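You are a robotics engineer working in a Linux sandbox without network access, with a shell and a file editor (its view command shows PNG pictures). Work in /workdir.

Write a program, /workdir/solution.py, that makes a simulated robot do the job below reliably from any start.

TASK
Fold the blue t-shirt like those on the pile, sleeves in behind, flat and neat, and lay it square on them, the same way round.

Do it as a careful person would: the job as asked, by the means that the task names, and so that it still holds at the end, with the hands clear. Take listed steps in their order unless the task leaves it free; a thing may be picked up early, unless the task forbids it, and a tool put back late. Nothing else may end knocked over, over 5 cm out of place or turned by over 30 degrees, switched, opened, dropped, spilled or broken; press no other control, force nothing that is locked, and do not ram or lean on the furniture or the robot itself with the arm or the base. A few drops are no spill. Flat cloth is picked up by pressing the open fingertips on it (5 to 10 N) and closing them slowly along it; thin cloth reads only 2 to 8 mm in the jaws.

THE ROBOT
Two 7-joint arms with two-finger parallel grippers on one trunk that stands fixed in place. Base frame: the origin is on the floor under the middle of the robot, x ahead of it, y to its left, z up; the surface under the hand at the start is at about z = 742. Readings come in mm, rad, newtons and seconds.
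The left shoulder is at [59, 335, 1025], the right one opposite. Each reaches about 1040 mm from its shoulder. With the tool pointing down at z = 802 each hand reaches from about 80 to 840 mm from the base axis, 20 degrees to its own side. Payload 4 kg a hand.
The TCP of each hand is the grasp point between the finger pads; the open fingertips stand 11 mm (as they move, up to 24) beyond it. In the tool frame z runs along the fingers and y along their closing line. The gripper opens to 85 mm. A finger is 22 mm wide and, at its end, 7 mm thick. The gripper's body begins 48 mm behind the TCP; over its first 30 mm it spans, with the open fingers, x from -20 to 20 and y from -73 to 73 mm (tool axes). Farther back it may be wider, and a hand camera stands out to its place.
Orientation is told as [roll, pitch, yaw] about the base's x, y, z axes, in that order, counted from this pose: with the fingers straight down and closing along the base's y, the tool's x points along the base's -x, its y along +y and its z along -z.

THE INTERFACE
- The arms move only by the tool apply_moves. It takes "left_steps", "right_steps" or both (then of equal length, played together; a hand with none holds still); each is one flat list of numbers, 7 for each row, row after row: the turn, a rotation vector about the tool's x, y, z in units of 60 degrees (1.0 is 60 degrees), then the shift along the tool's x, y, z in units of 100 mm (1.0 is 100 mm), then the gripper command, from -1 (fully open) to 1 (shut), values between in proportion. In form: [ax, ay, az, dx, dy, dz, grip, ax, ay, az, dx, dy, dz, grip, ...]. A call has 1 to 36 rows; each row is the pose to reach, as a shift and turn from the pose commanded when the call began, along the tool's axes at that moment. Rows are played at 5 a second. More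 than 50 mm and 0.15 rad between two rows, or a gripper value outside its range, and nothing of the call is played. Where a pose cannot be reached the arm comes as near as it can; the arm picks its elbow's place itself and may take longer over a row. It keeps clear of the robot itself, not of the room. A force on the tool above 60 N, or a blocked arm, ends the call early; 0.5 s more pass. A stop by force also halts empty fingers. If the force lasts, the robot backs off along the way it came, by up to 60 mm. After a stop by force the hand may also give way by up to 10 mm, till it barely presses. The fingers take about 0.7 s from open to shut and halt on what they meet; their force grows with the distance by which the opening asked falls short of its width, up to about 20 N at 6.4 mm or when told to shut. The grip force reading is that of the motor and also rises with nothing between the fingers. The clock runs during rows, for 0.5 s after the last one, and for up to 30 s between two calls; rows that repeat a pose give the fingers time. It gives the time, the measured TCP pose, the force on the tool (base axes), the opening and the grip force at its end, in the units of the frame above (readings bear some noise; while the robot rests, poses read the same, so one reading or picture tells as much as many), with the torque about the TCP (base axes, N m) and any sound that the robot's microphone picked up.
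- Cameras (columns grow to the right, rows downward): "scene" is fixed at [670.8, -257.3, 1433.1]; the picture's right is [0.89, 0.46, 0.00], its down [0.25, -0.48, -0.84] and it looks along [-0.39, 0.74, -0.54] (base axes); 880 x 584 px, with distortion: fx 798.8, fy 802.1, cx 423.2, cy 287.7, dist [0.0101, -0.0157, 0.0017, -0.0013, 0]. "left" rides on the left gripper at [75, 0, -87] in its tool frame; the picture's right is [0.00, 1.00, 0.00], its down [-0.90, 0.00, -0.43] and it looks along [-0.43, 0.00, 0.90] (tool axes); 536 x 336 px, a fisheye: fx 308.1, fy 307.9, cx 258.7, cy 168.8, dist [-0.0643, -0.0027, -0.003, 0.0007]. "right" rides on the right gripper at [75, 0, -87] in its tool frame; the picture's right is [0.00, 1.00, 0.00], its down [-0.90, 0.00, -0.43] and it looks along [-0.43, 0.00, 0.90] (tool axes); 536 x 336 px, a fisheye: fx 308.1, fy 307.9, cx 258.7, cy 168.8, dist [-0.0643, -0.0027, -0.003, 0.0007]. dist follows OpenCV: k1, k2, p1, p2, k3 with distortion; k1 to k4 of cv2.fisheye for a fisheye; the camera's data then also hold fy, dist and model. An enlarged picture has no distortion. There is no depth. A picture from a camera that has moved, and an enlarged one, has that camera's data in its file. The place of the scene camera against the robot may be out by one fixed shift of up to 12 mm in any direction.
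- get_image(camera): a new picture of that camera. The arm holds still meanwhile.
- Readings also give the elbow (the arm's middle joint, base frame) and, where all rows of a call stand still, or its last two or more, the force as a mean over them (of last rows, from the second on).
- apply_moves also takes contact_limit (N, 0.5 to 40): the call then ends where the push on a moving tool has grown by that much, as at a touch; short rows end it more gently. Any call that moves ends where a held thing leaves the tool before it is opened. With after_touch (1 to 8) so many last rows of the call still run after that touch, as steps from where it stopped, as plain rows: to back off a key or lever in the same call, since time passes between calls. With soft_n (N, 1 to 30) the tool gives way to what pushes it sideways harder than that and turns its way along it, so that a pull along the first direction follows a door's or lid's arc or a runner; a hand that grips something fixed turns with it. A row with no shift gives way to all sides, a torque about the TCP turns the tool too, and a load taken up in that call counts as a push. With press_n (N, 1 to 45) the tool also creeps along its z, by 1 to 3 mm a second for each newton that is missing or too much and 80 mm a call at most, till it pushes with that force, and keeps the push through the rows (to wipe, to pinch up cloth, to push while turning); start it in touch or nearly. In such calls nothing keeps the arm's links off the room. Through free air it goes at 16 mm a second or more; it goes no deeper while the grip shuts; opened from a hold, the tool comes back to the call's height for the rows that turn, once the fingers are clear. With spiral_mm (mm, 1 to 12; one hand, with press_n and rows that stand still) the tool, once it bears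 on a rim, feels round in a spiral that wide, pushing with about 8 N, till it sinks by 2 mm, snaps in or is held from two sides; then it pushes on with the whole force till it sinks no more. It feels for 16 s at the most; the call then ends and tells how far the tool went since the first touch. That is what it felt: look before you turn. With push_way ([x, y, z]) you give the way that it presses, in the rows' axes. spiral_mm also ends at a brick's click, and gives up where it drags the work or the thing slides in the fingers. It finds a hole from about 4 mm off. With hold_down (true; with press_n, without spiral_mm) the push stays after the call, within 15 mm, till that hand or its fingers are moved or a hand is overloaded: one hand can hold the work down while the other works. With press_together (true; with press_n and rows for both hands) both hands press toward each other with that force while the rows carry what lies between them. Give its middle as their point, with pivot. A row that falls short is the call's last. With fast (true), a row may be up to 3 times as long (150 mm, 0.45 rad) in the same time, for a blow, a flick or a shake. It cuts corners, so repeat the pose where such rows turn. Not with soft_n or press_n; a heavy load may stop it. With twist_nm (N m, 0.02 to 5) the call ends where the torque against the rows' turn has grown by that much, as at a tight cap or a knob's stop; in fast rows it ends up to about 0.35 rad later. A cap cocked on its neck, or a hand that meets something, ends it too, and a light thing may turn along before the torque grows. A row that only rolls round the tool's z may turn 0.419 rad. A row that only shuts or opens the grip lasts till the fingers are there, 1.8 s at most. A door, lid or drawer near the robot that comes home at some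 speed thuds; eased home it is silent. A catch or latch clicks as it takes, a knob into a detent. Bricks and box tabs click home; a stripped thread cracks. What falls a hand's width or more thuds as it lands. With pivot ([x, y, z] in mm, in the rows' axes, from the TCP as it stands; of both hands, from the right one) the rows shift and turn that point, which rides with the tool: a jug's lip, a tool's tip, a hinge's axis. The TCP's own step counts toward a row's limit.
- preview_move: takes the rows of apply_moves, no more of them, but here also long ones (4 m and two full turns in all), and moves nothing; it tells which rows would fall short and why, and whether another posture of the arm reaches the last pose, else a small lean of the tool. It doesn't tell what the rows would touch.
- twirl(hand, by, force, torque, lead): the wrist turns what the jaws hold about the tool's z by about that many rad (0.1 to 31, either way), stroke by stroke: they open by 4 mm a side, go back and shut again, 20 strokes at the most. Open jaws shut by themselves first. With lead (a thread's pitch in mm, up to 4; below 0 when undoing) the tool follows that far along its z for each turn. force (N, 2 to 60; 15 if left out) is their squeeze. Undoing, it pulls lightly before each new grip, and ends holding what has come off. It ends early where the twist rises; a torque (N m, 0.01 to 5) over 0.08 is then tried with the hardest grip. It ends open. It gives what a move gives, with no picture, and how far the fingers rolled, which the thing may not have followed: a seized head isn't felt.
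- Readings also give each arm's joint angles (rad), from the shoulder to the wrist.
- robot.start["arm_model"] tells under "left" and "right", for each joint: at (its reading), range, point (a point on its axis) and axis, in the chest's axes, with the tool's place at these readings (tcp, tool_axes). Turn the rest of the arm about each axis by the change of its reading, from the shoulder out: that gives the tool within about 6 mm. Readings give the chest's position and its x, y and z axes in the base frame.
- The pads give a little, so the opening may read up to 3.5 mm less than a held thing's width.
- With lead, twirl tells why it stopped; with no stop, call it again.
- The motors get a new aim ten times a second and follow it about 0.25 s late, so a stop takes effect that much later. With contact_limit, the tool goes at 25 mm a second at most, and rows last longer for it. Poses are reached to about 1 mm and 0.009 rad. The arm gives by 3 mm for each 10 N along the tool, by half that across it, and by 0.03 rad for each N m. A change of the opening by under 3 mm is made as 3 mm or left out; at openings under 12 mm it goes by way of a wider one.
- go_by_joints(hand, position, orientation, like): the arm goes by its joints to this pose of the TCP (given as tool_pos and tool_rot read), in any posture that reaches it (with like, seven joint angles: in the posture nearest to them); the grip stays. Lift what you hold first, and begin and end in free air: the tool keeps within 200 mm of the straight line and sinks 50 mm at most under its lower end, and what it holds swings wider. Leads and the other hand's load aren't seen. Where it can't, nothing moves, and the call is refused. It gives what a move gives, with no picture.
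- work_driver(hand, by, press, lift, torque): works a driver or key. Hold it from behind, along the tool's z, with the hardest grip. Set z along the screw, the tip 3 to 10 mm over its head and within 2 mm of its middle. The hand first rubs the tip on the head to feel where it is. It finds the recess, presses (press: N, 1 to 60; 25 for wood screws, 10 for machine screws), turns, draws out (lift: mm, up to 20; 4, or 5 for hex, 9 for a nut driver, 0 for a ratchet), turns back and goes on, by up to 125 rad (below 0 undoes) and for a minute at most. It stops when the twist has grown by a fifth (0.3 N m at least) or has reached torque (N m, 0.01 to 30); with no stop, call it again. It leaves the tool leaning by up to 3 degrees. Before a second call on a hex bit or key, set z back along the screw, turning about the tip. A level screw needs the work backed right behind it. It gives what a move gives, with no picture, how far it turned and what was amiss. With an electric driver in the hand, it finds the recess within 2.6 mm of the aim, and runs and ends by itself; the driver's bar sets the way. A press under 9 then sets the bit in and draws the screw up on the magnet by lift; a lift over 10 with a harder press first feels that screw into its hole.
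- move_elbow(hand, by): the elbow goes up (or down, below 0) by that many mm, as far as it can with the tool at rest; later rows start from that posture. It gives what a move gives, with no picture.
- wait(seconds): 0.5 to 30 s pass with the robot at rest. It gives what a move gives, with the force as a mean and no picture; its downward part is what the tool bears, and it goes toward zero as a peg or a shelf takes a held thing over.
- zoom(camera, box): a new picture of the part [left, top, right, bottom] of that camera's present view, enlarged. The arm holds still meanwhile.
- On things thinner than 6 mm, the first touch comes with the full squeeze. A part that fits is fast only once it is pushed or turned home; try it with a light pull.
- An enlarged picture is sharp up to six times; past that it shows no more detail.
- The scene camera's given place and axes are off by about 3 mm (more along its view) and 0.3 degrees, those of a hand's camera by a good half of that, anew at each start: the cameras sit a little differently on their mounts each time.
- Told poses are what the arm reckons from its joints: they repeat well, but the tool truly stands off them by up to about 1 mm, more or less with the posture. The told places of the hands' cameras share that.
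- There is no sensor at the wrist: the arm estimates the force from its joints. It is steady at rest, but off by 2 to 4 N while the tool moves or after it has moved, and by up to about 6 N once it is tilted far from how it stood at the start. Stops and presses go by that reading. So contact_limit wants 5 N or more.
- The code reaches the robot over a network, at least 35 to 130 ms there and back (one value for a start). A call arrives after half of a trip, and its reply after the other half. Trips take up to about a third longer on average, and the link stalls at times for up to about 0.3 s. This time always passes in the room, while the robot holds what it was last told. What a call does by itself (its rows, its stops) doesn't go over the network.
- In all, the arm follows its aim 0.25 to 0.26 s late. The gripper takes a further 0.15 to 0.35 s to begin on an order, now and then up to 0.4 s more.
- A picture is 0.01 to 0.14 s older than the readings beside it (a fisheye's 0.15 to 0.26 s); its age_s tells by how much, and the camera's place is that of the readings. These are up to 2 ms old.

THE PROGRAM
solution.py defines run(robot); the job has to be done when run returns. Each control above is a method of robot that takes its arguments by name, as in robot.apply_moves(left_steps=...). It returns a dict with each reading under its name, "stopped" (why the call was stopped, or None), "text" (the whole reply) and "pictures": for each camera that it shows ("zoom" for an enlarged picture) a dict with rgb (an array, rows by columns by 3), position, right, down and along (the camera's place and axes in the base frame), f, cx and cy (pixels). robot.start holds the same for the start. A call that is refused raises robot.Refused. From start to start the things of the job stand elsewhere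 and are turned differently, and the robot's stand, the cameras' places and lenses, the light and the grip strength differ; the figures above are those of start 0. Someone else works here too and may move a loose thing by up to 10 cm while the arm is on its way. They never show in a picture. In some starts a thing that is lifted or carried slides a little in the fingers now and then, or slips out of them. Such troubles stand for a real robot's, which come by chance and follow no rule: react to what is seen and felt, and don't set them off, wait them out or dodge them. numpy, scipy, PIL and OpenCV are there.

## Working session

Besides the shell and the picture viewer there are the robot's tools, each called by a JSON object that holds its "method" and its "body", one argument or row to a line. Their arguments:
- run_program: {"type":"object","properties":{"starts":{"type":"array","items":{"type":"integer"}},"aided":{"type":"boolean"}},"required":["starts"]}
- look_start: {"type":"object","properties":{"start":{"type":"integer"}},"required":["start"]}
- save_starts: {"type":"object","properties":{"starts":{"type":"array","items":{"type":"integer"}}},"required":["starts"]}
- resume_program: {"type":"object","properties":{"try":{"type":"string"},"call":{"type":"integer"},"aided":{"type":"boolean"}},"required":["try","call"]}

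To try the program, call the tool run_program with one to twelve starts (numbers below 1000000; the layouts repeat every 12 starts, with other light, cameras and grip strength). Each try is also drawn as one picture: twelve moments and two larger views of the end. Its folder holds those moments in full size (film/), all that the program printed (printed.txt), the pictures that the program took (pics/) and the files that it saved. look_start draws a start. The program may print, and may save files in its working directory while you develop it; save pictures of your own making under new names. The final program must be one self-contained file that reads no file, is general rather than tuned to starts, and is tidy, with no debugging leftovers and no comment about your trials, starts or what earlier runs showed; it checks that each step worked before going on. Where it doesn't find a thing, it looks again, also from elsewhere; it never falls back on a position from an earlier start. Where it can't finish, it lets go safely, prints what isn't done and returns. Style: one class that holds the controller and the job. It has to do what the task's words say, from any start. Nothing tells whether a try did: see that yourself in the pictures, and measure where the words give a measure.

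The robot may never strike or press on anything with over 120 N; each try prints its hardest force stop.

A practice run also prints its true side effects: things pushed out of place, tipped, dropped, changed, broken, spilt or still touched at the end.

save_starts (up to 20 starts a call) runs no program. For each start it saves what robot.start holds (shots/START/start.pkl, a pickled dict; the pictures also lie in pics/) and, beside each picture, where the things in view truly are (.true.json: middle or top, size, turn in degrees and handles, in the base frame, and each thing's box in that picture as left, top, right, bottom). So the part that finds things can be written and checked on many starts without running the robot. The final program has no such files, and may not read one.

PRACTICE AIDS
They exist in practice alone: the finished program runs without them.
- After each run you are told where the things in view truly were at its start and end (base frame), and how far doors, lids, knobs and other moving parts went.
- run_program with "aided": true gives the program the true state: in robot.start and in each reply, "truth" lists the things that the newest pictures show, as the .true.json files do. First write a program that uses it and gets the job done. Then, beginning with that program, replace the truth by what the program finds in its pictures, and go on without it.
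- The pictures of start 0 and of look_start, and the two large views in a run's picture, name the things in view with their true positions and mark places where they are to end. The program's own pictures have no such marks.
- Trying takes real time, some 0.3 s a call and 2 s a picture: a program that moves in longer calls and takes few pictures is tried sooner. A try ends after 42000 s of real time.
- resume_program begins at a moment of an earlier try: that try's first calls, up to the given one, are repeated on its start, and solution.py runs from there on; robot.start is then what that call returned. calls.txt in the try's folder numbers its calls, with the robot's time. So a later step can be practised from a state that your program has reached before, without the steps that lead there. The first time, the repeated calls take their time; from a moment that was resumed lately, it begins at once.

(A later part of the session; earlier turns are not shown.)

```bash
cd /workdir && sed -n 720,1078p dev/core.py
```

```text
        ahead = way(normals)
        self.move({**self.out_of_the_way(OTHER[hand], path[np.argmin(SIDE[hand] * path[:, 1]), 1]),
                   hand: pose(path[0] - 35 * ahead[0], self.top + 160, headings[0], 4 * ahead[0], OPEN)},
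                  {hand: pose(z=self.top + 15)})
        if self.attempt({hand: pose(z=TABLE + 12)}, contact_limit=12):
            self.pile, self.pile_angle = piles[-1], angles[-1]
            self.attempt(*({hand: pose(p, None, h, 4 * a)} for p, h, a in zip(path, headings, ahead)),
                         {hand: pose(path[-1] - 25 * ahead[-1])}, speed=110)
        self.move({hand: pose(z=self.top + 160)})
        self.locate_pile(pushed=True)

    def shift_pile(self, cost):
        """Pushes the pile as long as that is worth while by the cost of its place; returns whether it did."""
        for count in range(4):
            push = self.best_push(cost)
            if push is None:
                return count > 0
            self.push_pile(push)
        return True

    def make_room(self):
        """Pushes the pile aside if the shirt cannot be spread beside it; returns whether it did."""
        pushed = self.crowding(self.pile, self.pile_angle) > 150 and self.shift_pile(
            lambda *place: self.crowding(*place) + 0.3 * self.awkwardness(*place) + 0.05 * self.displacement(*place))
        self.middle = self.side * self.work_line(self.pile, self.pile_angle)
        return pushed

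    # ------------------------------------------------------------------ handling the hanging shirt

    def span(self):
        return np.linalg.norm(self.pose["left"][:3] - self.pose["right"][:3])

    def between(self):
        return (self.pose["left"][:3] + self.pose["right"][:3]) / 2

    def facing(self):
        """The direction across the line between the hands."""
        return wrap(bearing(self.pose["left"][:2] - self.pose["right"][:2]) - 90)

    def abreast(self, centre, z, width, facing=0.0):
        """A leg that holds the shirt's edge across the direction `facing` without twisting it."""
        leg = {h: pose(centre + SIDE[h] * width / 2 * way(facing + 90), z, self.pose[h][3] + facing - self.facing(),
                       (0, 0), 0) for h in HANDS}
        for hand in sorted(HANDS, key=lambda h: leg[h][0]):
            leg[hand][4:6] = self.easy_lean(hand, leg[hand][:3], self.arm_points(OTHER[hand], leg[OTHER[hand]]))
        return leg

    def swing(self, centre, z, width, facing=0.0, start=None):
        """Legs that take the held edge to a new place, from `start` if given, and turn it on the way."""
        now = np.r_[self.between() if start is None else start, self.span(), self.facing()]
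        steps = np.linspace(now, np.r_[centre, z, width, facing], 2 + int(abs(facing - now[4]) / 25))
        return [self.abreast(p[:2], *p[2:]) for p in steps[1:]]

    def farthest(self, width, z, reach=985):
        """How far ahead the hands can hold the shirt at height z."""
        aside = [np.hypot(self.middle + SIDE[h] * width / 2 - s[1], z - s[2]) for h, s in self.shoulder.items()]
        return min(self.far - 60, self.shoulder["left"][0] + np.sqrt(reach ** 2 - max(aside) ** 2))

    def stretch(self, centre, z, width):
        """Widens the hold until the held edge is taut; returns the width at which it just is."""
        def pull():
            return (self.reading["right_wrist_force"][1] - self.reading["left_wrist_force"][1]) / 2

        slack = min(pull(), 0.5)
        for _ in range(12):
            if pull() - slack > 2.3 or width >= 800:
                break
            width = min(width + (10 if pull() - slack > 1.4 else 20), 800)
            self.carry(HANDS, self.abreast(centre, z, width))
        return width - excess(pull() - slack - 2) / 0.3

    def lay_down(self, start, end, length, width, facing=0.0):
        """Lays the hanging shirt on the table along the way from `start` to `end`, and lets go."""
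        along, run = unit(end - start), np.linalg.norm(end - start)
        self.carry(HANDS, *({**leg, "speed": 250} for leg in self.swing(start, TABLE + length + 20, width, facing)),
                   {"rows": 2}, self.abreast(start + 40 * along, TABLE + min(length - 30, run - 70), width, facing),
                   self.abreast(end - 55 * along, TABLE + 40, width, facing),
                   {**self.abreast(end, TABLE + 10, width, facing), "speed": 200}, speed=350)
        self.let_go(HANDS, 25 * along)
        self.view = (start[1] + end[1]) / 2

    def lay_out(self, length, away=False):
        """Lifts the shirt by two corners, pulls it taut and lays it out towards the robot or away from it."""
        width, z = self.span(), TABLE + min(length + 130, 730)
        centre = np.array([min(self.farthest(width, z) - 90, 600 if away else np.inf), self.middle])
        self.carry(HANDS, self.abreast(centre - (70, 0), 0.4 * TABLE + 0.6 * z, width - 50),
                   self.abreast(centre, z, width - 25), self.abreast(centre, z, width))
        width = self.stretch(centre, z, width)
        if away:
            start = max(self.near + 50, 270)
            end = min(start + length + 30, self.farthest(width, TABLE, 940))
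        else:
            end = self.near + 55
            start = min(end + length + 50, self.farthest(width, TABLE + length + 20))
        self.lay_down(np.array([start, self.middle]), np.array([end, self.middle]), length, width)

    def lay_face_up(self, shape, face_up, corners, length):
        """Takes the shirt by two neighbouring corners and lays it out whichever way brings its print on top."""
        corners = sorted((corner(shape, c) for c in corners), key=lambda c: -c[0][1])
        self.pinch(self.pair(*corners) or self.pair(*corners[::-1]))
        top_faces_robot = (GRID[shape].mean(0) - self.between()[:2]) @ way(self.facing()) < 0
        self.lay_out(length, away=top_faces_robot == face_up)

    # ------------------------------------------------------------------ spreading

    def lane(self, hand):
        """From which y to which a hand can trail the shirt towards its own side."""
        ends = self.side * np.array([self.pile_edge(self.pile, self.pile_angle), self.table_edge()])
        low, high = sorted(SIDE[hand] * ends)
        start = max(low + 50, -230)
        return SIDE[hand] * start, SIDE[hand] * min(start + LANE, high - 40)

    def trail(self, hand):
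        """Hangs the shirt from one hand and trails it out on the table; returns the corner at its far end."""
        side, other, x = SIDE[hand], OTHER[hand], 520 + (self.near - 180) / 2
        start, end = self.lane(hand)
        down = [{hand: pose((x, start + share * (end - start)), TABLE + 820 - 690 * share), "speed": speed}
                for share, speed in ((0.05, 130), (0.2, 270), (1, 400))]
        down[-1][other] = self.lookout(start + side * 120, x - self.near)
        self.carry([hand], {hand: pose(z=self.pose[hand][2] + 200)},
                   {hand: pose((x, start), TABLE + 820, lean=(0, 0)), other: self.lookout(start - side * 400)},
                   {"rows": 3}, *down)
        shape = self.see_shirt([other])[0]
        points = rim(shape)
        return corner(shape, points[np.argmax(np.linalg.norm(points - self.pose[hand][:2], axis=1))])

    def take_up(self, shape):
        """Pinches an outlying bit of the shirt with the hand that has room to trail it."""
        points = rim(shape)[::3]
        outlying = np.linalg.norm(points - points.mean(0), axis=1) + self.chance.normal(0, 8, len(points))
        outlying -= 10 * excess(self.near + 10 - points[:, 0])
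        for hand in sorted(HANDS, key=lambda h: -SIDE[h] * np.diff(self.lane(h))[0]):
            effort = np.linalg.norm(points - self.shoulder[hand][:2], axis=1)
            point = points[np.argmax(outlying - 2 * excess(np.abs(effort - 520) - 170))]
            places = self.touching({hand: corner(shape, point)})
            if places:
                self.pinch(places, over=170)
                return hand
        raise Trouble("the shirt is out of reach")

    def shake_out(self, shape):
        """Finds opposite corners of the shirt by letting it hang, then a third, and lays it out from two."""
        hand = self.take_up(shape)
        for enough in (745, 650, 650, 0):
            tip = self.trail(hand)
            if np.linalg.norm([*tip[0], TABLE] - self.pose[hand][:3]) > enough:
                break
            self.move({hand: pose(z=TABLE + 60)}, {hand: pose(gap=50)}, {hand: pose(z=TABLE + 200)})
            self.pinch(self.touching({hand: tip}))
        self.pinch(self.touching({OTHER[hand]: tip}))
        self.lay_out(500)
        self.stand_back(self.lookouts(self.middle))
        shape, face_up, _ = self.see_shirt()
        points = rim(shape)
        apex = points[np.argmax(points[:, 0])]
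        ends = sorted((points[np.argmax(points @ (-0.5, s))] for s in (1, -1)), key=lambda p: np.linalg.norm(p - apex))
        height = apex[0] - (ends[0][0] + ends[1][0]) / 2
        if height < 220 or area(shape) < 140e3:
            raise Trouble("the shirt came down twisted")
        if height > 350:
            self.lay_face_up(shape, face_up, (apex, ends[1]), 560)
        else:
            self.lay_face_up(shape, face_up, (apex, ends[0]), COLLAR + 15)

    # ------------------------------------------------------------------ folding

    def long_fold(self):
        """Where the halved shirt is pinched on its long fold line, as seen from the middle of the cross fold."""
        aside = self.side * (self.size[1] / 2 + 5)
        return np.array([(10, aside), (SHOULDER - CROSS_FOLD - 24, aside)])

    def hands_at(self, fold_end, collar_end):
        """The hand that comes from the shirt's side of the pile takes the collar end of the long fold."""
        return dict(zip(HANDS[::-self.side], (fold_end, collar_end)))

    def place_for_halving(self, turned):
        """Where and across which direction the cross fold is put down, so that the long fold can be taken next.

        `turned` is the bearing of the collar from that direction: 0 or 180.
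        """
        places = [(self.pile, self.pile_angle)]
        push = self.best_push(self.awkwardness)
        if push is not None:
            places.append(self.push_path(*push, 1)[:2])
        in_pile = depth_in(hull(np.vstack([p + CORNERS * self.size / 2 @ axes(a) for p, a in places])))
        folds = np.mgrid[self.near:self.far:25, self.right:self.left:25].reshape(2, -1).T
        low, high = (self.near + 15, self.right + 15), (self.far - 40, self.left - 15)
        choices = []
        for facing in range(-90, 91, 10):
            frame = axes(facing + turned)
            outline = folds[:, None] + np.vstack([HALVED, HALVED * (1, -1)]) @ frame
            seams = {h: folds + SIDE[h] * HALF_WIDTH * way(facing + 90) for h in HANDS}
            cost = (self.strain(seams, 740) + self.strain({h: p + 420 * frame[0] for h, p in seams.items()}, 830)
                    + 2 * self.strain(self.hands_at(*(folds + p @ frame for p in self.long_fold())), 690)
                    + 4 * (excess(low - outline) + excess(outline - high)).max((1, 2))
                    + 4 * excess(in_pile(outline.reshape(-1, 2)).reshape(len(folds), -1).max(1) + 50)
                    + 4 * excess(abs(wrap(facing + turned - 90 * self.side)) - 40) + 0.4 * abs(facing)
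                    + 0.05 * np.abs(folds[:, 1] - self.middle))
            choices.append((cost.min(), folds[np.argmin(cost)], facing))
        return min(choices, key=lambda c: c[0])[1:]

    def halve(self, shape, hem, angle, across):
        """Lifts the shirt by both side seams and lays it down on its lower half; returns whether it could."""
        seams = hem + CROSS_FOLD * way(angle) + np.outer((1, -1), across)
        seams += np.outer((depth_in(shape)(seams) - 11) * (1, -1), unit(across))
        turned = 0 if across[1] > 0 else 180
        fold, facing = self.place_for_halving(turned)
        places = self.pair(*((p, angle + 90) for p in (seams[::-1] if turned else seams)), facing, give=15)
        if places is None:
            return False
        self.pinch(places, gap=36)
        width, length = self.span() + 10, COLLAR - CROSS_FOLD + 10
        start = fold + (length + 50) * way(facing + turned)
        lifted = 0.6 * self.between()[:2] + 0.4 * start
        self.carry(HANDS, self.abreast(lifted, TABLE + length + 100, width, self.facing()), speed=300)
        self.lay_down(start, fold, length, width, facing)
        return True

    def long_fold_on(self, shape, emblem):
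        """The ends of the long fold line if the shirt lies neatly halved, else None."""
        fold, angle, across, miss = fit_end(shape, 55, emblem[1] + np.arange(-8, 9, 4))
        angle = emblem[1] + 0.7 * wrap(bearing(across) - 90 - emblem[1])
        local, (start, offset) = ((p - emblem[0]) @ axes(angle).T for p in (GRID[shape], fold))
        aside = self.long_fold()[0, 1]
        line = local[np.abs(local[:, 1] - aside) < 10, 0]
        self.note("halved", miss, start, offset, wrap(angle - emblem[1]), local[:, 0].max(), line.min(), line.max())
        if (miss > 7 or abs(start + RING - CROSS_FOLD) > 18 or abs(offset) > 25 or not len(line)
                or abs(local[:, 0].max() - COLLAR + RING) > 28 or line.max() - line.min() < 290):
            return None
        ends = line.min() + 11, min(line.max() - 18, SHOULDER - RING - 24)
        return [(emblem[0] + (d, aside) @ axes(angle), angle) for d in ends]

    def fold_onto_pile(self, ends):
        """Hangs the halved shirt from its long fold line and lays it on the pile in a zigzag."""
        facing, frame = self.pile_angle - 90 * self.side, axes(self.pile_angle)
        places = self.hands_at(*ends)
        self.pinch(self.pair(places["left"], places["right"], facing, give=12), gap=34, stages=3)
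        width, half = self.span() + 7, abs(self.long_fold()[0, 1])
        along = 8 + (width - COLLAR + CROSS_FOLD) / 2

        def over(aside):
            return self.pile + (along, self.side * aside) @ frame

        lifted = np.r_[self.between()[:2] - 130 * self.side * way(ends[0][1] + 90), self.top + 560]
        self.carry(HANDS, self.abreast(lifted[:2], lifted[2], width, self.facing()),
                   *self.swing(over(half - 9), self.top + 570, width, facing, lifted), {"rows": 4}, speed=260)
        self.carry(HANDS, self.abreast(over(0), self.top + 410, width, facing),
                   self.abreast(over(2 - half), self.top + 2 * half - 10, width, facing), {"rows": 2},
                   self.abreast(over(0), self.top + half, width, facing),
                   self.abreast(over(half - 20), self.top + 26, width, facing), speed=200)
        self.let_go(HANDS, 25 * self.side * frame[1])

    def inspect(self):
        """Measures the pile with the shirt on it; returns what is amiss, or None."""
        pictures = [self.over_pile(shift) for shift in (-70, 70)]
        top = self.height_of_pile(pictures)
        cloth, ring, pale = self.cloth_in(pictures, (top + self.top) / 2)
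        outline = (rim(largest(cloth, "the pile")) - self.pile) @ axes(self.pile_angle).T
        emblem = read_print(*self.cloth_in(pictures, top)[1:])
        self.note("inspect", top, outline.min(0) + self.size / 2, outline.max(0) - self.size / 2,
                  emblem and ((emblem[0] - self.pile) @ axes(self.pile_angle).T, emblem[1] - self.pile_angle))
        if top < self.top + 5 or emblem is None:
            return "the shirt does not lie face up on the pile"
        if (np.abs(outline).max(0) - self.size / 2).max() > 28:
            return "the shirt sticks out from the pile"
        offset = (emblem[0] - self.pile) @ axes(self.pile_angle).T - (RING - (CROSS_FOLD + COLLAR) / 2, 0)
        if np.abs(offset).max() > 25 or abs(wrap(emblem[1] - self.pile_angle)) > 10:
            return "the shirt does not lie square on the pile"
        self.top += 12
        self.fit_pile(cloth, [(*self.pile, self.pile_angle)], free_size=True, tolerance=12)
        return None

    def take_off_pile(self):
        """Takes the shirt off the pile and puts it back on the table."""
        hand = "left" if self.pile[1] > 0 else "right"
        place = self.pile + self.chance.normal(0, 25, 2), self.pile_angle
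        self.pinch(self.touching({hand: place}, self.top + 16), over=170)
        self.recover()

    # ------------------------------------------------------------------ the job

    def note(self, *a):
        pass

    def may_try(self, step):
        """Counts a try of a step; after a few the shirt is shaken out anew instead."""
        self.tries[step] += 1
        return self.tries[step] <= 3

    def advance(self):
        """Does the step that the shirt's state calls for; returns whether the shirt now is on the pile."""
        found = self.find_shirt()
        if found is None:
            self.take_off_pile()
            return False
        shape, ring, emblem = found
        ends = emblem and area(shape) < 260e3 and self.long_fold_on(shape, emblem)
        if ends and self.may_try("long fold"):
            self.locate_pile()
            if self.shift_pile(self.awkwardness):
                return False
            self.fold_onto_pile(ends)
            return True
        hem, angle, across, miss = fit_end(shape, CROSS_FOLD + 20)
        self.note("hem", hem, angle, across, miss)
        flat = miss < 6 and area(shape) > 210e3
        face_up = ring or ((GRID[shape] - hem) @ way(angle)).max() < 590
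        if flat and face_up and self.may_try("cross fold") and self.halve(shape, hem, angle, across):
            return False
        if self.make_room():
            return False
        if flat and self.may_try("hem"):
            self.lay_face_up(shape, face_up, (hem + across, hem - across), COLLAR + 15)
        else:
            self.tries.clear()
            self.shake_out(shape)
        return False

    def safely(self, step):
        """Runs a step; if it fails, says why and lets go. Returns whether it went through, and its result."""
        try:
            return True, step()
        except (Trouble, self.robot.Refused) as trouble:
            print("Setback:", trouble)
            if step != self.recover:
                self.safely(self.recover)
            return False, None

    def elapsed(self):
        return self.reading["time"] - self.robot.start["time"]

    def run(self):
        if not any(self.safely(self.set_up)[0] for _ in range(3)):
            print("Not done: the table and the pile were not found.")
            return
        fault = "the shirt is not folded"
        for _ in range(60):
            if fault is None or self.elapsed() > LAST_STEP:
                break
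            went, on_pile = self.safely(self.advance)
            if not went:
                self.safely(self.locate_pile)
            if on_pile:
                went, fault = self.safely(self.inspect)
                fault = fault if went else "the shirt could not be checked"
                if fault and self.elapsed() > LAST_START:
                    break
                if fault:
                    print("Setback:", fault)
                    self.safely(self.take_off_pile)
        self.safely(lambda: self.shift_pile(self.displacement))
        if fault:
            print(f"Not done: {fault}.")
        if np.linalg.norm(self.pile - self.home[0]) > 45:
            print("Not done: the pile is not back in its place.")


def run(robot):
    Folder(robot).run()
```

```bash
cd /workdir && cat dev/hooks.py && cat dev/sim.py && cat loc mk
```

```text
# ---- development log
import time as _time, builtins as _b
_log = open("log.txt", "w", buffering=1); _t0 = _time.time(); _n = [0]
def _p(self, *a): _b.print(f"[{_time.time()-_t0:.0f} t={self.reading['time']:.1f}]", *a, file=_log)
def _r(v):
    if isinstance(v, np.ndarray) and v.size > 20: return "mask"
    if isinstance(v, dict): return {k[0]: _r(x) for k, x in v.items()} if "rgb" not in v else "pic"
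    if isinstance(v, (tuple, list)): return [_r(x) for x in v]
    if isinstance(v, np.ndarray): return [int(round(x)) for x in v.ravel() if x == x]
    return round(float(v), 1) if isinstance(v, (float, np.floating)) else v
def _wrap(name, after=None):
    f = getattr(Folder, name)
    def g(self, *a, **k):
        if after is None: _p(self, ">", name, *_r(a), *(f"{x}={_r(y)}" for x, y in k.items()))
        try: out = f(self, *a, **k)
        except Trouble as e: _p(self, "TROUBLE in", name, e); raise
        if after: after(self, out, *a, **k)
        return out
    setattr(Folder, name, g)
def _mv(self, out, *a, **k):
    L = self.reading
    _p(self, "  mv", *(f"{h[0]}{_r(self.pose[h])} F{L[h+'_wrist_force'][0]:.0f},{L[h+'_wrist_force'][1]:.0f},{L[h+'_wrist_force'][2]:.0f} w{L[h+'_width']} e{_r(L[h+'_tool_pos'] - self.frame[h][0])} q{[round(float(x), 1) for x in L[h+'_joint angles']]}".replace(", ", ",") for h in HANDS if any(h in l for l in a)), "" if out else ("CUT", L["stopped"], [v for k, v in L.items() if "reach" in k]), L.get("sound", ""))
_last = {}
def _save(self, pics, z, y, polys=(), shape=None):
    vs = [top_view(p, z) for p in pics]; w = [s[..., None] * (1e3 if i == 0 else 1.) for i, (v, s) in enumerate(vs)]
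    im = (sum(v * x for (v, s), x in zip(vs, w)) / (sum(w) + 1e-6)).astype(np.uint8)[..., ::-1].copy()
    for P, c in (*([(rim(shape), (0, 0, 255))] if shape is not None else []), *((p, (0, 255, 0)) for p in polys)): cv2.polylines(im, [np.round((P - ORIGIN) / CELL)[:, ::-1].astype(np.int32)], False, c, 1)
    c = int((y - ORIGIN[1]) / CELL); r = int((self.near - 40 - ORIGIN[0]) / CELL); im = im[r:r + 320, c - 200:c + 200][::-1, ::-1].copy()
    cv2.putText(im, f"{self.reading['time']:.0f}", (2, 14), 0, .5, (0, 0, 255)); cv2.imwrite(f"top_{_n[0]:02d}.png", im)
def _see(self, out, hands=HANDS):
    _n[0] += 1; _p(self, "see", _n[0], "area", int(area(out[0]) / 1000), "ring", out[1], _r(out[2])); _last["see"] = [_last[h] for h in hands], TABLE + 3, self.view; _last["shape"] = out[0]; _save(self, *_last["see"], shape=out[0])
def _note(self, *a):
    _p(self, *_r(a))
    if a[0] == "hem" and a[4] < 12: _save(self, *_last["see"], [a[1] + np.array([(336, 1), (0, 1), (0, -1), (336, -1)]) @ [way(a[2]), a[3]]], _last["shape"])
    if a[0] == "inspect": _n[0] += 1; _save(self, [_last["left" if self.pile[1] > 0 else "right"]], a[1], self.pile[1], [self.pile + CORNERS[[0, 1, 2, 3, 0]] * self.size / 2 @ axes(self.pile_angle)])
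Folder.note = _note
def _pl(self, out, *a, **k): _p(self, "pile", *_r((self.pile, self.pile_angle, self.size, self.top)))
def _plan(self, out, *a): _p(self, "plan", *_r((self.near, self.far, self.right, self.left, self.middle, out)))
for _k in "pinch trail shake_out lay_out lay_down halve fold_onto_pile push_pile take_off_pile recover take_up_posture".split(): _wrap(_k)
for _k, _f in dict(attempt=_mv, see_shirt=_see, find_pile=_pl, measure_pile=_pl, locate_pile=_pl, set_up=_plan, place_for_halving=_plan, inspect=_plan).items(): _wrap(_k, _f)
import os as _os
if _os.environ.get("STOP"):
    def _stop(self, *a): raise SystemExit
    setattr(Folder, _os.environ["STOP"], _stop)
for _kv in _os.environ.get("SET", "").split():
    globals()[_kv.split("=")[0]] = float(_kv.split("=")[1])
def _pictures(self, hands=HANDS):
    self.reading = self.robot.wait(seconds=0.5); said = set()
    for hand in hands:
        reply = self.robot.get_image(camera=hand); _last[hand] = reply["pictures"][hand]
        for T in reply.get("truth", ()):
            if "own_corners" in T and not said: said.add(1); _p(self, "  truth", {k: np.round(v).astype(int).tolist() for k, v in T.items() if k in ("own_corners", "neck", "size", "centre")})
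    return [_last[h] for h in hands]
Folder.pictures = _pictures
LAST_START = float(_os.environ.get("LAST_START", 0)); LAST_STEP = float(_os.environ.get("LAST_STEP", 300))
def run(robot):
    try: Folder(robot).run()
    except (TimeoutError, SystemExit): raise
    except Exception:
        import traceback; print("Traceback", traceback.format_exc()[-900:])
"""local stand-in for the robot: python3 dev/sim.py START... [k=v]"""
import sys, os, pickle, json, time, runpy, numpy as np, cv2
sys.path.insert(0, '/workdir/dev')
from scipy.spatial.transform import Rotation as Rot
from kin import Arm
from cloth import Cloth, HALF
from cam import project
cv2.setNumThreads(1)
D = np.diag([-1., 1, -1]); HS = ("left", "right"); TZ = 742.
LAY = [(-300,225,530,30,-83,573,462),(-1160,180,437,-744,-100,438,-415),(-650,180,428,-248,-84,411,185),(-250,225,549,146,-110,512,587),(-850,270,626,-512,-110,495,-110),(-250,230,579,155,-91,557,566),(-700,330,556,-334,-88,585,144),(-860,180,518,-572,-72,421,-10),(-650,180,462,-347,-84,454,178),(-1160,280,553,-707,-90,598,-402),(-700,330,631,-270,-91,620,142),(-250,235,564,156,-83,528,592)]
PILE = np.array([(-136,-175),(136,-175),(136,153),(88,161),(72,175),(0,163),(-72,175),(-88,161),(-136,153)], float)
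def ext(w): return 11 + np.sqrt(57.15 ** 2 - (w / 2 - 5) ** 2) - 43.4
def segd(a, b, c, d):
    t = np.linspace(0, 1, 9)[:, None]; return np.linalg.norm((a + t * (b - a))[:, None] - (c + t * (d - c))[None], axis=2).min()
def paint(u, v):
    r = np.hypot(u, v); return np.where(((r < 36) & (r > 11))[..., None], [225, 195, 70], np.where(((abs(u) < 88) & (abs(v + 62) < 11) & (np.sin(u / 3.2) > -.5))[..., None], [200, 200, 210], [50, 95, 138]))
class Sim:
    class Refused(Exception): pass
    def __init__(s, n, slip=0., move=0., pics=1, limit=400., dense=0, flat=0, **kw):
        s.limit = limit; s.rec = 1; s.track = []; s.grasps = []; s.dense = dense
        s.n = n; s.rng = rng = np.random.default_rng(n); s.slip, s.move, s.save = slip, move, pics
        s.d = d = pickle.load(open(f'/workdir/shots/{n % 12}/start.pkl', 'rb')); y0, x0, px, py, yaw, hx, hy = LAY[n % 12]
        s.lo, s.hi = np.array([x0, y0]), np.array([x0 + 750, y0 + 1500]); s.pile = np.array([px, py, np.radians(yaw + 90)]); s.pile0 = s.pile.copy()
        s.c = c = Cloth(**{"KB": float(rng.choice([2000, 4000, 7000])), "KD": 8., **kw}); c.set(TLO=[*s.lo, 0.], THI=[*s.hi, 0.])
        s.arm = {h: Arm(d["arm_model"][h], np.array(d["chest position"])) for h in HS}
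        s.q = {h: np.array(d[h + "_joint angles"]) for h in HS}; s.cmd = {h: s.arm[h].fk(s.q[h])[:2] for h in HS}
        s.p = {h: s.cmd[h][0].copy() for h in HS}; s.R = {h: s.cmd[h][1] for h in HS}; s.w = {h: 85. for h in HS}; s.wc = dict(s.w); s.F = {h: np.zeros(3) for h in HS}; s.Fc = {h: 0. for h in HS}
        s.att = {h: None for h in HS}; s.err = {h: np.zeros(3) for h in HS}; s.t = s.awake = 0.; s.still = 0; s.k = 0; s.warned = {}; s.maxF = 0; s.film = []
        s.camerr = {h: (rng.normal(0, 1.2, 3), Rot.from_rotvec(rng.normal(0, .002, 3)).as_matrix()) for h in HS}
        s.heap(hx, hy)
        if flat:
            a = (flat - 1) * np.pi + rng.normal(0, .08); U = c.uv.copy(); over = U[:, 1] > 507; U[over, 1] = 1014 - U[over, 1]; y = {1: -100, 9: -100, 7: 50, 4: 110, 10: 300, 6: 240, 2: 340, 8: 240}.get(n % 12, 500)
            c.X[:, :2] = Rot.from_rotvec([0, 0, a]).apply(np.c_[U[:, 1] - 253, -U[:, 0], U[:, 0] * 0])[:, :2] + [x0 + 310, y]; c.X[:, 2] = 2 + over * 6 * (1 if flat == 2 else -.3) + (flat == 1) * 4
            if py > 0: s.pile += [40, -120 - py, np.radians(24)]
        s.sync_pile(); s.start = s.read(); s.start["arm_model"] = d["arm_model"]; s.start["pictures"] = {}
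        s.fing = {85: cv2.imread('/workdir/runs/006_start7/pics/049_right.png'), 45: cv2.imread('/workdir/runs/006_start19/pics/035_right.png')}
        for k, im in s.fing.items():
            m = (im.astype(int).sum(2) < 95) & (np.arange(336)[:, None] > 195) & (abs(np.arange(536) - 263) < (np.arange(336)[:, None] - 195) * 1.2 + 135) & (abs(np.arange(536) - 263) > (95 if k == 85 else 40))
            s.fing[k] = cv2.morphologyEx(cv2.morphologyEx(m.astype(np.uint8), cv2.MORPH_OPEN, np.ones((5, 5))), cv2.MORPH_CLOSE, np.ones((15, 15))) > 0
    def heap(s, hx, hy):
        c, rng = s.c, s.rng; f = f'/workdir/sim/heap{s.n % 40}.npy'
        if not os.path.exists(f):
            r = np.random.default_rng(s.n % 40); c.set(TLO=[-3e3, -3e3, 0], THI=[3e3, 3e3, 0]); c.X[:, :2] = c.uv * [r.choice([-1, 1]), 1]; c.X[:, 2] = 2
            for rep in range(2):
                i = [int(r.integers(len(c.uv)))]
                for to, T in (([0, 0, 800], 2.5), ([*r.normal(0, 40, 2), 130], 1.3)):
                    a = c.X[i, :3].copy()
                    for j in range(int(T * 50)): c.advance(i, a + (to - a) * (j + 1) / int(T * 50))
                for j in range(50): c.advance()
            np.save(f, c.X[:, :3]); c.set(TLO=[*s.lo, 0.], THI=[*s.hi, 0.])
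        X = np.load(f); X[:, :2] -= (X.min(0) + X.max(0))[:2] / 2; c.X[:, :3] = Rot.from_rotvec([0, 0, rng.uniform(0, 6.3)]).apply(X) + [hx, max(hy, s.pile[1] + 350), 0]; c.V[:] = 0
    def sync_pile(s, old=None):
        a = s.pile[2]; s.c.set(BC=[*(s.pile if old is None else old)[:2], 0.], BU=[np.cos(a), np.sin(a), 0], BV=[-np.sin(a), np.cos(a), 0], BL=178., BWD=140., BD=[0., 0, 0] if old is None else [*(s.pile - old)[:2] / 32, 0])
    def local(s, P):
        a = s.pile[2]; return (np.asarray(P)[..., :2] - s.pile[:2]) @ np.array([[np.cos(a), -np.sin(a)], [np.sin(a), np.cos(a)]])
    def warn(s, k, *a):
        if s.t - s.warned.get(k, -9) > 5: print(f"!! {s.t:.1f} {k}", *a)
        s.warned[k] = s.t
    def tick(s, goal):
        c = s.c; X = c.X[:, :3] + [0, 0, TZ]; idx, tgt, own = [], [], []; old = s.pile.copy(); near = False
        for h in HS:
            p, R = goal[h]; p = p + s.err[h]; w0 = s.w[h]; w = s.w[h] = w0 + np.clip(s.wc[h] - w0, -2.4, 2.4); s.Fc[h] = 0
            for sg in (-1, 1):
                tip = p + ext(w) * R[:, 2] + sg * (w / 2 + 3) * R[:, 1]; low = tip[2] - 11 * abs(R[2, 0]); l = s.local(tip); pen = np.array([182, 143]) + 5 - abs(l); floor = TZ
                if low < TZ + 40 and pen.min() > 0:
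                    if pen.min() < 12 and low < TZ + 33:
                        k = np.argmin(pen); n = np.zeros(2); n[k] = -np.sign(l[k]); m = (l[0] * n[1] - l[1] * n[0]); f = pen[k] / (1 + m * m / 130 ** 2); a = s.pile[2]
                        s.pile = s.pile + [*(np.array([[np.cos(a), -np.sin(a)], [np.sin(a), np.cos(a)]]) @ n * f), m * f / 130 ** 2]
                    else: floor = TZ + 40
                elif pen.min() > 0: floor = TZ + 40
                if low < floor + 30 and (tip[:2] > s.lo).all() and (tip[:2] < s.hi).all():
                    floor += min(6, .5 * (np.abs(X[:, :2] - tip[:2]).max(1) < 11).sum()) * (s.att[h] is None); s.Fc[h] = max(s.Fc[h], (floor - low) / .3)
            s.maxF = max(s.maxF, s.Fc[h]); p = p + [0, 0, s.Fc[h] * .3]; s.p[h], s.R[h] = p, R; tip = p + ext(w) * R[:, 2]
            if w < w0 and s.att[h] is None and w0 > 8 and s.wc[h] < 8:
                L = (X - tip) @ R; m = (abs(L[:, 0]) < 14) & (abs(L[:, 1]) < w0 / 2 + 4) & (L[:, 2] < 12) & (L[:, 2] > -40)
                if s.Fc[h] < .5: m &= L[:, 2] < -5
                i = np.flatnonzero(m)[:60]
                if len(i): s.att[h] = (i, L[i], w0, c.uv[i].mean(0)); s.note(h, i)
                else: s.att[h] = (i, L[i], w0, None)
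            if s.att[h] is not None and len(s.att[h][0]) and tip[2] > 900 and s.rng.random() < s.slip / 50:
                print(f"!! {s.t:.1f} slip", h); s.att[h] = (np.zeros(0, int), np.zeros((0, 3)), 0, None); s.lost = h
            if s.att[h] is not None and w > w0 and w > 9: s.att[h] = None; s.calm = 20; s.still = 0
            if s.att[h] is not None and len(s.att[h][0]):
                i, L, wa, _ = s.att[h]; f = min(1, max(w, 5) / wa); M = L.copy(); M[:, 1] *= f; M[:, 2] = np.minimum(L[:, 2], -2) - (1 - f) * np.maximum(0, abs(L[:, 1]).max() - abs(L[:, 1]))
                idx += list(i); T = tip + M @ R.T - [0, 0, TZ]; T[:, 2] = np.maximum(T[:, 2], 2); tgt += list(T); own += [h] * len(i)
        if (old != s.pile).any(): near = (abs(s.local(X)) < [195, 155]).all(1).any()
        s.sync_pile(old); tgt = np.array(tgt).reshape(-1, 3)
        if near or len(idx) and abs(tgt - c.X[idx, :3]).max() > .02: s.still = 0
        if s.still < 25:
            s.calm = getattr(s, 'calm', 0) - 1; c.set(DRAG=120. if s.calm > 0 else .8)
            f = c.advance(idx, tgt); s.awake += .02; s.still = s.still + 1 if np.percentile(abs(c.V[:, :3]), 99) < 25 else 0
            for h in HS: s.F[h] = .7 * s.F[h] + .3 * 1.5 * f[np.array(own) == h].sum(0) if h in own else np.zeros(3)
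            if c.X[:, 2].min() < -730: s.warn("floor")
        s.t += .02; s.n_t = getattr(s, 'n_t', 0) + 1
        if s.rec and s.n_t % 10 == 0: s.track.append((s.t, c.X[:, :3].astype(np.float16), [s.p[h] + ext(s.w[h]) * s.R[h][:, 2] - [0, 0, TZ] for h in HS], [s.w[h] for h in HS], s.pile.copy()))
        if s.t > s.limit: raise TimeoutError
    def note(s, h, i):
        U = s.c.uv[i]; out = []
        while len(U):
            m = np.linalg.norm(U - U[0], axis=1) < 60; u = U[m].mean(0); U = U[~m]; d = np.linalg.norm(s.c.uv[s.c.key[:4]] - u, axis=1)
            out.append(["h-", "h+", "s+", "s-"][np.argmin(d)] if d.min() < 45 else "%d,%d" % tuple(u))
        s.grasps.append(h[0] + ":" + "&".join(out)); print(f"{s.t:.0f} grasp", s.grasps[-1])
    def frames(s, h, q):
        p, R, P, A = s.arm[h].fk(q); w = p - 310 * R[:, 2]; sh = np.array([60, 330 * (1 if h == "left" else -1), 1025.]); el = P[3] + A[3] * ((w - P[3]) @ A[3])
        return [(sh, el, 50), (el, w, 45), (w, p - 130 * R[:, 2], 45), (p + R @ [0, -40, -70], p + R @ [0, 40, -70], 30), (p + R @ [0, 0, -100], p + R @ [80, 0, -95], 25), (p - 50 * R[:, 2], p + 10 * R[:, 2], 22)]
    def check(s):
        A, B = (s.frames(h, s.q[h]) for h in HS); d = min((segd(*a[:2], *b[:2]) - a[2] - b[2], i, j) for i, a in enumerate(A) for j, b in enumerate(B))
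        if d[0] < 25: s.warn("arms close", np.round(d), [np.round(s.p[h]) for h in HS])
        for h, C in zip(HS, (A, B)):
            if min(min(a[2], b[2]) - r for a, b, r in C[1:5]) < TZ + 3: s.warn("arm low", h, np.round(s.p[h]))
            if s.p[h][0] > s.hi[0] - 10: s.warn("wall", h)
    def read(s, stopped=None):
        r = {"stopped": stopped, "time": round(s.t, 2), "text": "", "chest position": s.d["chest position"], "chest axes": s.d["chest axes"]}
        for h in HS:
            held = s.att[h] is not None and len(s.att[h][0]); n = 1 + (held and np.ptp(s.c.uv[s.att[h][0]], axis=0).max() > 70)
            r.update({h + "_tool_pos": list(s.p[h]), h + "_tool_rot": list(Rot.from_matrix(s.R[h] @ D).as_euler("xyz")), h + "_width": round(max(s.w[h], 2.6 * n if held else 0), 1), h + "_finger_force": 20. * (s.w[h] < 3),
                      h + "_wrist_force": list(s.F[h] + [0, 0, s.Fc[h]] + s.rng.normal(0, .8, 3)), h + "_joint angles": list(s.q[h])})
        return r
    def follow(s, h, p, R):
        g = s.q[h].copy(); g[2] *= .9; q, n = s.arm[h].ik(p, R, g, margin=0.0)
        if n > .01: s.warn("unreach", h, np.round(p), round(n, 3), np.round(q, 2))
        elif abs(q - s.q[h]).max() > .8: s.warn("jump", h, np.round(p), np.round(s.q[h], 2), np.round(q, 2))
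        return q, n
    def apply_moves(s, left_steps=None, right_steps=None, fast=False, contact_limit=None):
        rows = {h: np.array(r).reshape(-1, 7) for h, r in zip(HS, (left_steps, right_steps)) if r is not None}; n = len(next(iter(rows.values()))); base = dict(s.cmd); stop = None; extra = {}; s.lost = None
        for h, r in rows.items():
            assert len(r) == n <= 36 and abs(r[:, 6]).max() <= 1
            assert np.linalg.norm(np.diff(np.vstack([[0, 0, 0], r[:, 3:6]]), axis=0), axis=1).max() <= (1.5 if fast else .5)
            Q = Rot.from_rotvec(np.vstack([[0, 0, 0], r[:, :3]]) * np.pi / 3); assert (Q[:-1].inv() * Q[1:]).magnitude().max() <= (.45 if fast else .15)
            s.err[h] = s.err[h] * 0
        F0 = dict(s.Fc)
        for k in range(n):
            prev = dict(s.cmd); T = .2; wc = {}
            for h, r in rows.items():
                p, R = base[h]; p, R = p + R @ r[k, 3:6] * 100, R @ Rot.from_rotvec(r[k, :3] * np.pi / 3).as_matrix(); q, e = s.follow(h, p, R)
                if e > .02: extra[h + " hand out of reach, approached as far as the arm can"] = "row"; p, R = s.arm[h].fk(q)[:2]
                T = max(T, abs(q - s.q[h]).max() / .9); s.q[h] = q; s.cmd[h] = (p, R); wc[h] = (1 - r[k, 6]) * 42.5; d = np.linalg.norm(p - prev[h][0])
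                if contact_limit: T = max(T, d / 25)
                if d < 1.2 and abs(wc[h] - s.wc[h]) > 1: T = max(T, 1.2)
                s.wc[h] = wc[h]
            m = int(round(T / .02)); rv = {h: Rot.from_matrix(prev[h][1].T @ s.cmd[h][1]).as_rotvec() for h in HS}
            RR = {h: prev[h][1] @ Rot.from_rotvec(np.outer(np.arange(1, m + 1) / m, rv[h])).as_matrix() for h in HS}
            for j in range(m):
                g = {h: (prev[h][0] + (s.cmd[h][0] - prev[h][0]) * (j + 1) / m, RR[h][j]) for h in HS}; s.smooth(g)
                if max(s.Fc.values()) > 60 or contact_limit and max(s.Fc[h] - F0[h] for h in rows) > contact_limit: stop = "force" if max(s.Fc.values()) > 60 else "contact"
                if s.lost: stop = "held thing left the tool"
                if stop: s.cmd = dict(s.flt) if stop != "held thing left the tool" else g; break
            if k % 2 == 0 or k == n - 1: s.check()
            if stop or extra: break
        for j in range(30): s.smooth(s.cmd)
        if stop == "force": s.warn("FORCE STOP", [np.round(s.p[h]) for h in HS])
        s.snap(); return {**s.read(stop), **extra}
    def smooth(s, g):
        if not hasattr(s, "flt"): s.flt = dict(g)
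        s.flt = {h: (s.flt[h][0] + .2 * (g[h][0] - s.flt[h][0]), g[h][1]) for h in HS}; s.tick(s.flt)
    def go_by_joints(s, hand, position, orientation, like=None):
        p, R = np.array(position), Rot.from_euler("xyz", orientation).as_matrix() @ D; q, n = s.arm[hand].ik(p, R, like)
        if n > .01: print("!! refused jump", hand, position); raise s.Refused("unreachable")
        s.t += 2 + abs(q - s.q[hand]).max() * 2; s.q[hand] = q; s.cmd[hand] = (p, R); s.flt = dict(s.cmd); s.smooth(s.cmd); s.check(); return s.read()
    def wait(s, seconds):
        for j in range(int(seconds * 50)): s.smooth(s.cmd)
        return s.read()
    def geometry(s):
        c = s.c; X = c.X[:, :3] + [0, 0, TZ]; T = c.tri; n = np.cross(X[T[:, 1]] - X[T[:, 0]], X[T[:, 2]] - X[T[:, 0]]); vn = np.zeros_like(X)
        for k in range(3): np.add.at(vn, T[:, k], n)
        vn /= np.linalg.norm(vn, axis=1)[:, None] + 1e-9; A = np.zeros((len(T), 3, 4)); A[..., 0] = (.4 + .65 * abs(vn @ [-.3, .3, .9]))[T]; A[..., 1:3] = (c.uv - [0, 486])[T]
        a = s.pile[2]; P = s.pile[:2] + PILE[:, ::-1] @ np.array([[np.cos(a), np.sin(a)], [-np.sin(a), np.cos(a)]]); tr, at = [], []
        for i in range(len(P)):
            for f0, f1 in ((0, .25), (.25, .5), (.5, .75), (.75, 1)):
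                u, v = (P[i] + f * (P[i - 1] - P[i]) for f in (f0, f1)); m = s.pile[:2]; um, vm = (u + m) / 2, (v + m) / 2
                for t in ((u, v, um), (v, vm, um), (um, vm, m)): tr.append([[*x, 781] for x in t]); at.append([[.97, s.local(x)[1], s.local(x)[0] + 13, 1] for x in t])
                tr += [[[*u, 781], [*v, 781], [*u, 744]], [[*v, 744], [*v, 781], [*u, 744]]]; at += [[[.35, 0, 0, 0]] * 3] * 2
        return X[T], n, A, np.array(tr), np.array(at, float)
    def shade(s, o): return o[..., :1] * np.where(o[..., 3:] > .5, paint(o[..., 1], o[..., 2]), [50, 95, 138])
    def get_image(s, camera):
        h = camera; R = s.R[h]; pic = {k: v for k, v in s.d["pictures"]["left"].items() if k != "rgb"}
        dn, al = np.array([-.9019, 0, -.432]), np.array([-.432, 0, .9019]); pic.update(position=s.p[h] + R @ [75, 0, -87], right=R[:, 1], down=R @ dn, along=R @ al)
        e, E = s.camerr[h]; true = dict(pic, position=pic["position"] + R @ e, **{k: R @ E @ R.T @ pic[k] for k in ("right", "down", "along")})
        if not hasattr(s, "rays"):
            u, v = np.meshgrid((np.arange(536) - pic["cx"]) / pic["f"], (np.arange(336) - pic["cy"]) / pic["fy"]); r = np.hypot(u, v) + 1e-9; t = r.copy(); k = pic["dist"]
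            for _ in range(12): t = r / (1 + t ** 2 * (k[0] + t ** 2 * (k[1] + t ** 2 * (k[2] + t ** 2 * k[3]))))
            s.rays = np.stack([u / r * np.sin(t), v / r * np.sin(t), np.cos(t)], -1).astype(np.float32)
        d = s.rays @ np.array([true["right"], true["down"], true["along"]], np.float32); C = true["position"]; t = (TZ - C[2]) / np.minimum(d[..., 2], -1e-4); x, y = C[0] + t * d[..., 0], C[1] + t * d[..., 1]
        im = np.full((336, 536, 3), 120, np.float32); inx = x > s.lo[0]; im[inx & (y > s.lo[1]) & (y < s.hi[1])] = (200, 180, 150); im[inx & (y < s.lo[1] - 50)] = (95, 115, 150); im[inx & (y > s.hi[1] + 50)] = (50, 48, 48); im[x > s.hi[0]] = (110, 50, 35)
        W, n, A, tr, at = s.geometry(); A[..., 3] = (np.einsum("ij,ij->i", n, C - W[:, 0]) > 0)[:, None]; W = np.r_[W, tr]; A = np.r_[A, at]
        uv = project(true, W); ok = (uv > -5000).all((1, 2)); o, z = s.c.draw(np.concatenate([uv, np.linalg.norm(W - C, axis=2)[..., None]], 2)[ok], A[ok]); m = z < 1e8; im[m] = s.shade(o[m])
        for k, (a, b, r) in enumerate(s.frames(HS[h == "left"], s.q[HS[h == "left"]])):
            for P in a + np.linspace(0, 1, 14)[:, None] * (b - a):
                u = project(true, P)
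                if u[0] > -5000: cv2.circle(im, (int(u[0]), int(u[1])), int(300 * r / np.linalg.norm(P - C)), (190, 180, 180) if k < 3 else (12, 10, 10), -1)
        im[s.fing[85 if s.w[h] > 65 else 45]] = (10, 7, 7); im = cv2.GaussianBlur(im, (0, 0), .8) + s.rng.standard_normal(im.shape, np.float32) * 3
        pic["rgb"] = np.clip(im, 0, 255).astype(np.uint8); s.k += 1
        if s.save > 1: cv2.imwrite(f"{s.k:03d}_{h}.png", pic["rgb"][..., ::-1])
        if s.move and s.k == 2 and s.rng.random() < s.move:
            dxy = s.rng.normal(0, 40, 2)
            if s.rng.random() < .5: s.c.X[:, :2] += [dxy[0], abs(dxy[1])]
            else: s.pile[:2] += [dxy[0], -abs(dxy[1])]; s.pile0 = s.pile.copy()
        s.snap(True); return {**s.read(), "pictures": {h: pic}}
    def snap(s, force=False):
        if not s.save or not (force or s.dense) or s.film and s.film[-1][0] > s.awake - (.5 if force else 2.5): return
        W, n, A, tr, at = s.geometry(); A[..., 3] = (n[:, 2] > 0)[:, None]; back = A[..., 3] < .5; W = np.r_[W, tr]; A[..., 0] *= np.where(back, 1.25, 1); A = np.r_[A, at]; yc = s.lo[1] + 750 + np.clip(-(s.lo[1] + 750), -150, 150)
        f = lambda W: np.stack([180 - (W[..., 1] - yc) / 4, 200 - (W[..., 0] - s.lo[0]) / 4 - (W[..., 2] - TZ) / 16, -W[..., 2]], -1)
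        o, z = s.c.draw(f(W), A); im = np.where((z < 1e8)[..., None], s.shade(o), [200, 180, 150])[:212, :360].clip(0, 255).astype(np.uint8)[..., ::-1].copy()
        cv2.rectangle(im, *(tuple(f(np.array([*p, TZ]))[:2].astype(int).tolist()) for p in (s.lo, s.hi)), (0, 0, 0))
        for h, col in zip(HS, ((0, 0, 255), (0, 160, 0))): cv2.circle(im, tuple(f(s.p[h])[:2].astype(int).tolist()), 4, col, -1 if s.w[h] < 9 else 1)
        cv2.putText(im, f"{s.t:.0f}", (2, 26), 0, .5, (0, 0, 0)); s.film.append((s.awake, im))
    def verdict(s):
        c = s.c; L = s.local(c.X[:, :2]); lo, hi = L.min(0), L.max(0); neck = L[c.key[4]]; T = c.tri; X = c.X[:, :3]; chest = np.linalg.norm(c.uv[T].mean(1) - [0, 486], axis=1) < 110
        up = np.cross(X[T[:, 1]] - X[T[:, 0]], X[T[:, 2]] - X[T[:, 0]])[chest, 2]; dp = s.pile - s.pile0; e = np.r_[-180 - lo[0], hi[0] - 180, -139 - lo[1], hi[1] - 139]
        ok = e.max() < 15 and e.min() > -25 and (up > 0).mean() > .95 and abs(neck[1]) < 25 and neck[0] > 130 and np.hypot(*dp[:2]) < 50
        return f"RESULT {s.n} {'OK' if ok else 'bad'} t={s.t:.0f} awake={s.awake:.0f} over(near,far,right,left)={np.round(e).astype(int).tolist()} neck={np.round(neck).astype(int).tolist()} up={(up > 0).mean():.2f} top={X[:, 2].max():.0f} pile={np.hypot(*dp[:2]):.0f}/{np.degrees(dp[2]):.0f} maxF={s.maxF:.0f} KB={c.get('KB')[0]:.0f}"
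if __name__ == "__main__":
    import traceback
    kw = dict((a.split("=")[0], a.split("=")[1]) for a in sys.argv[1:] if "=" in a); prog = kw.pop("prog", "/workdir/solution.py"); kw = {k: float(v) for k, v in kw.items()}; out = sys.stdout
    for n in [int(a) for a in sys.argv[1:] if "=" not in a]:
        d = f"/workdir/sim/{n}"; os.system(f"rm -rf {d}; mkdir -p {d}"); os.chdir(d); sys.stdout = open("out.txt", "w", buffering=1); t = time.time(); s = Sim(n, **kw)
        try: runpy.run_path(prog)["run"](s)
        except (TimeoutError, SystemExit): pass
        except Exception: print("!! " + traceback.format_exc())
        s.snap(True); v = s.verdict(); print(v); sys.stdout = out; print(v, f"wall={time.time() - t:.0f}", "warn:", sorted(s.warned), "EXC" if "Traceback" in open("out.txt").read() else "", " ".join(s.grasps) if os.environ.get("G") else "", flush=True)
        pickle.dump((s.track, s.c.tri, s.c.uv, s.lo, s.hi), open('track.pkl', 'wb')); ims = [f[1] for f in s.film]; np.save('film.npy', ims)
        for k in range(0, len(ims), 30):
            part = ims[k:k + 30]; part += [part[0] * 0] * (-len(part) % 5); cv2.imwrite(f"film{k // 30}.png", np.vstack([np.hstack(part[i:i + 5]) for i in range(0, len(part), 5)]))
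#!/bin/bash
# loc "starts" [k=v...]: local runs on 2 cores
/workdir/mk; S=$1; shift; export OMP_NUM_THREADS=1 OPENBLAS_NUM_THREADS=1; cp /workdir/dev/prog.py /tmp/prog$$.py
echo $S | tr ' ' '\n' | xargs -P2 -I{} python3 /workdir/dev/sim.py {} prog=/tmp/prog$$.py "$@"
#!/bin/bash
cat /workdir/dev/core.py /workdir/dev/hooks.py > /workdir/dev/prog.py
```

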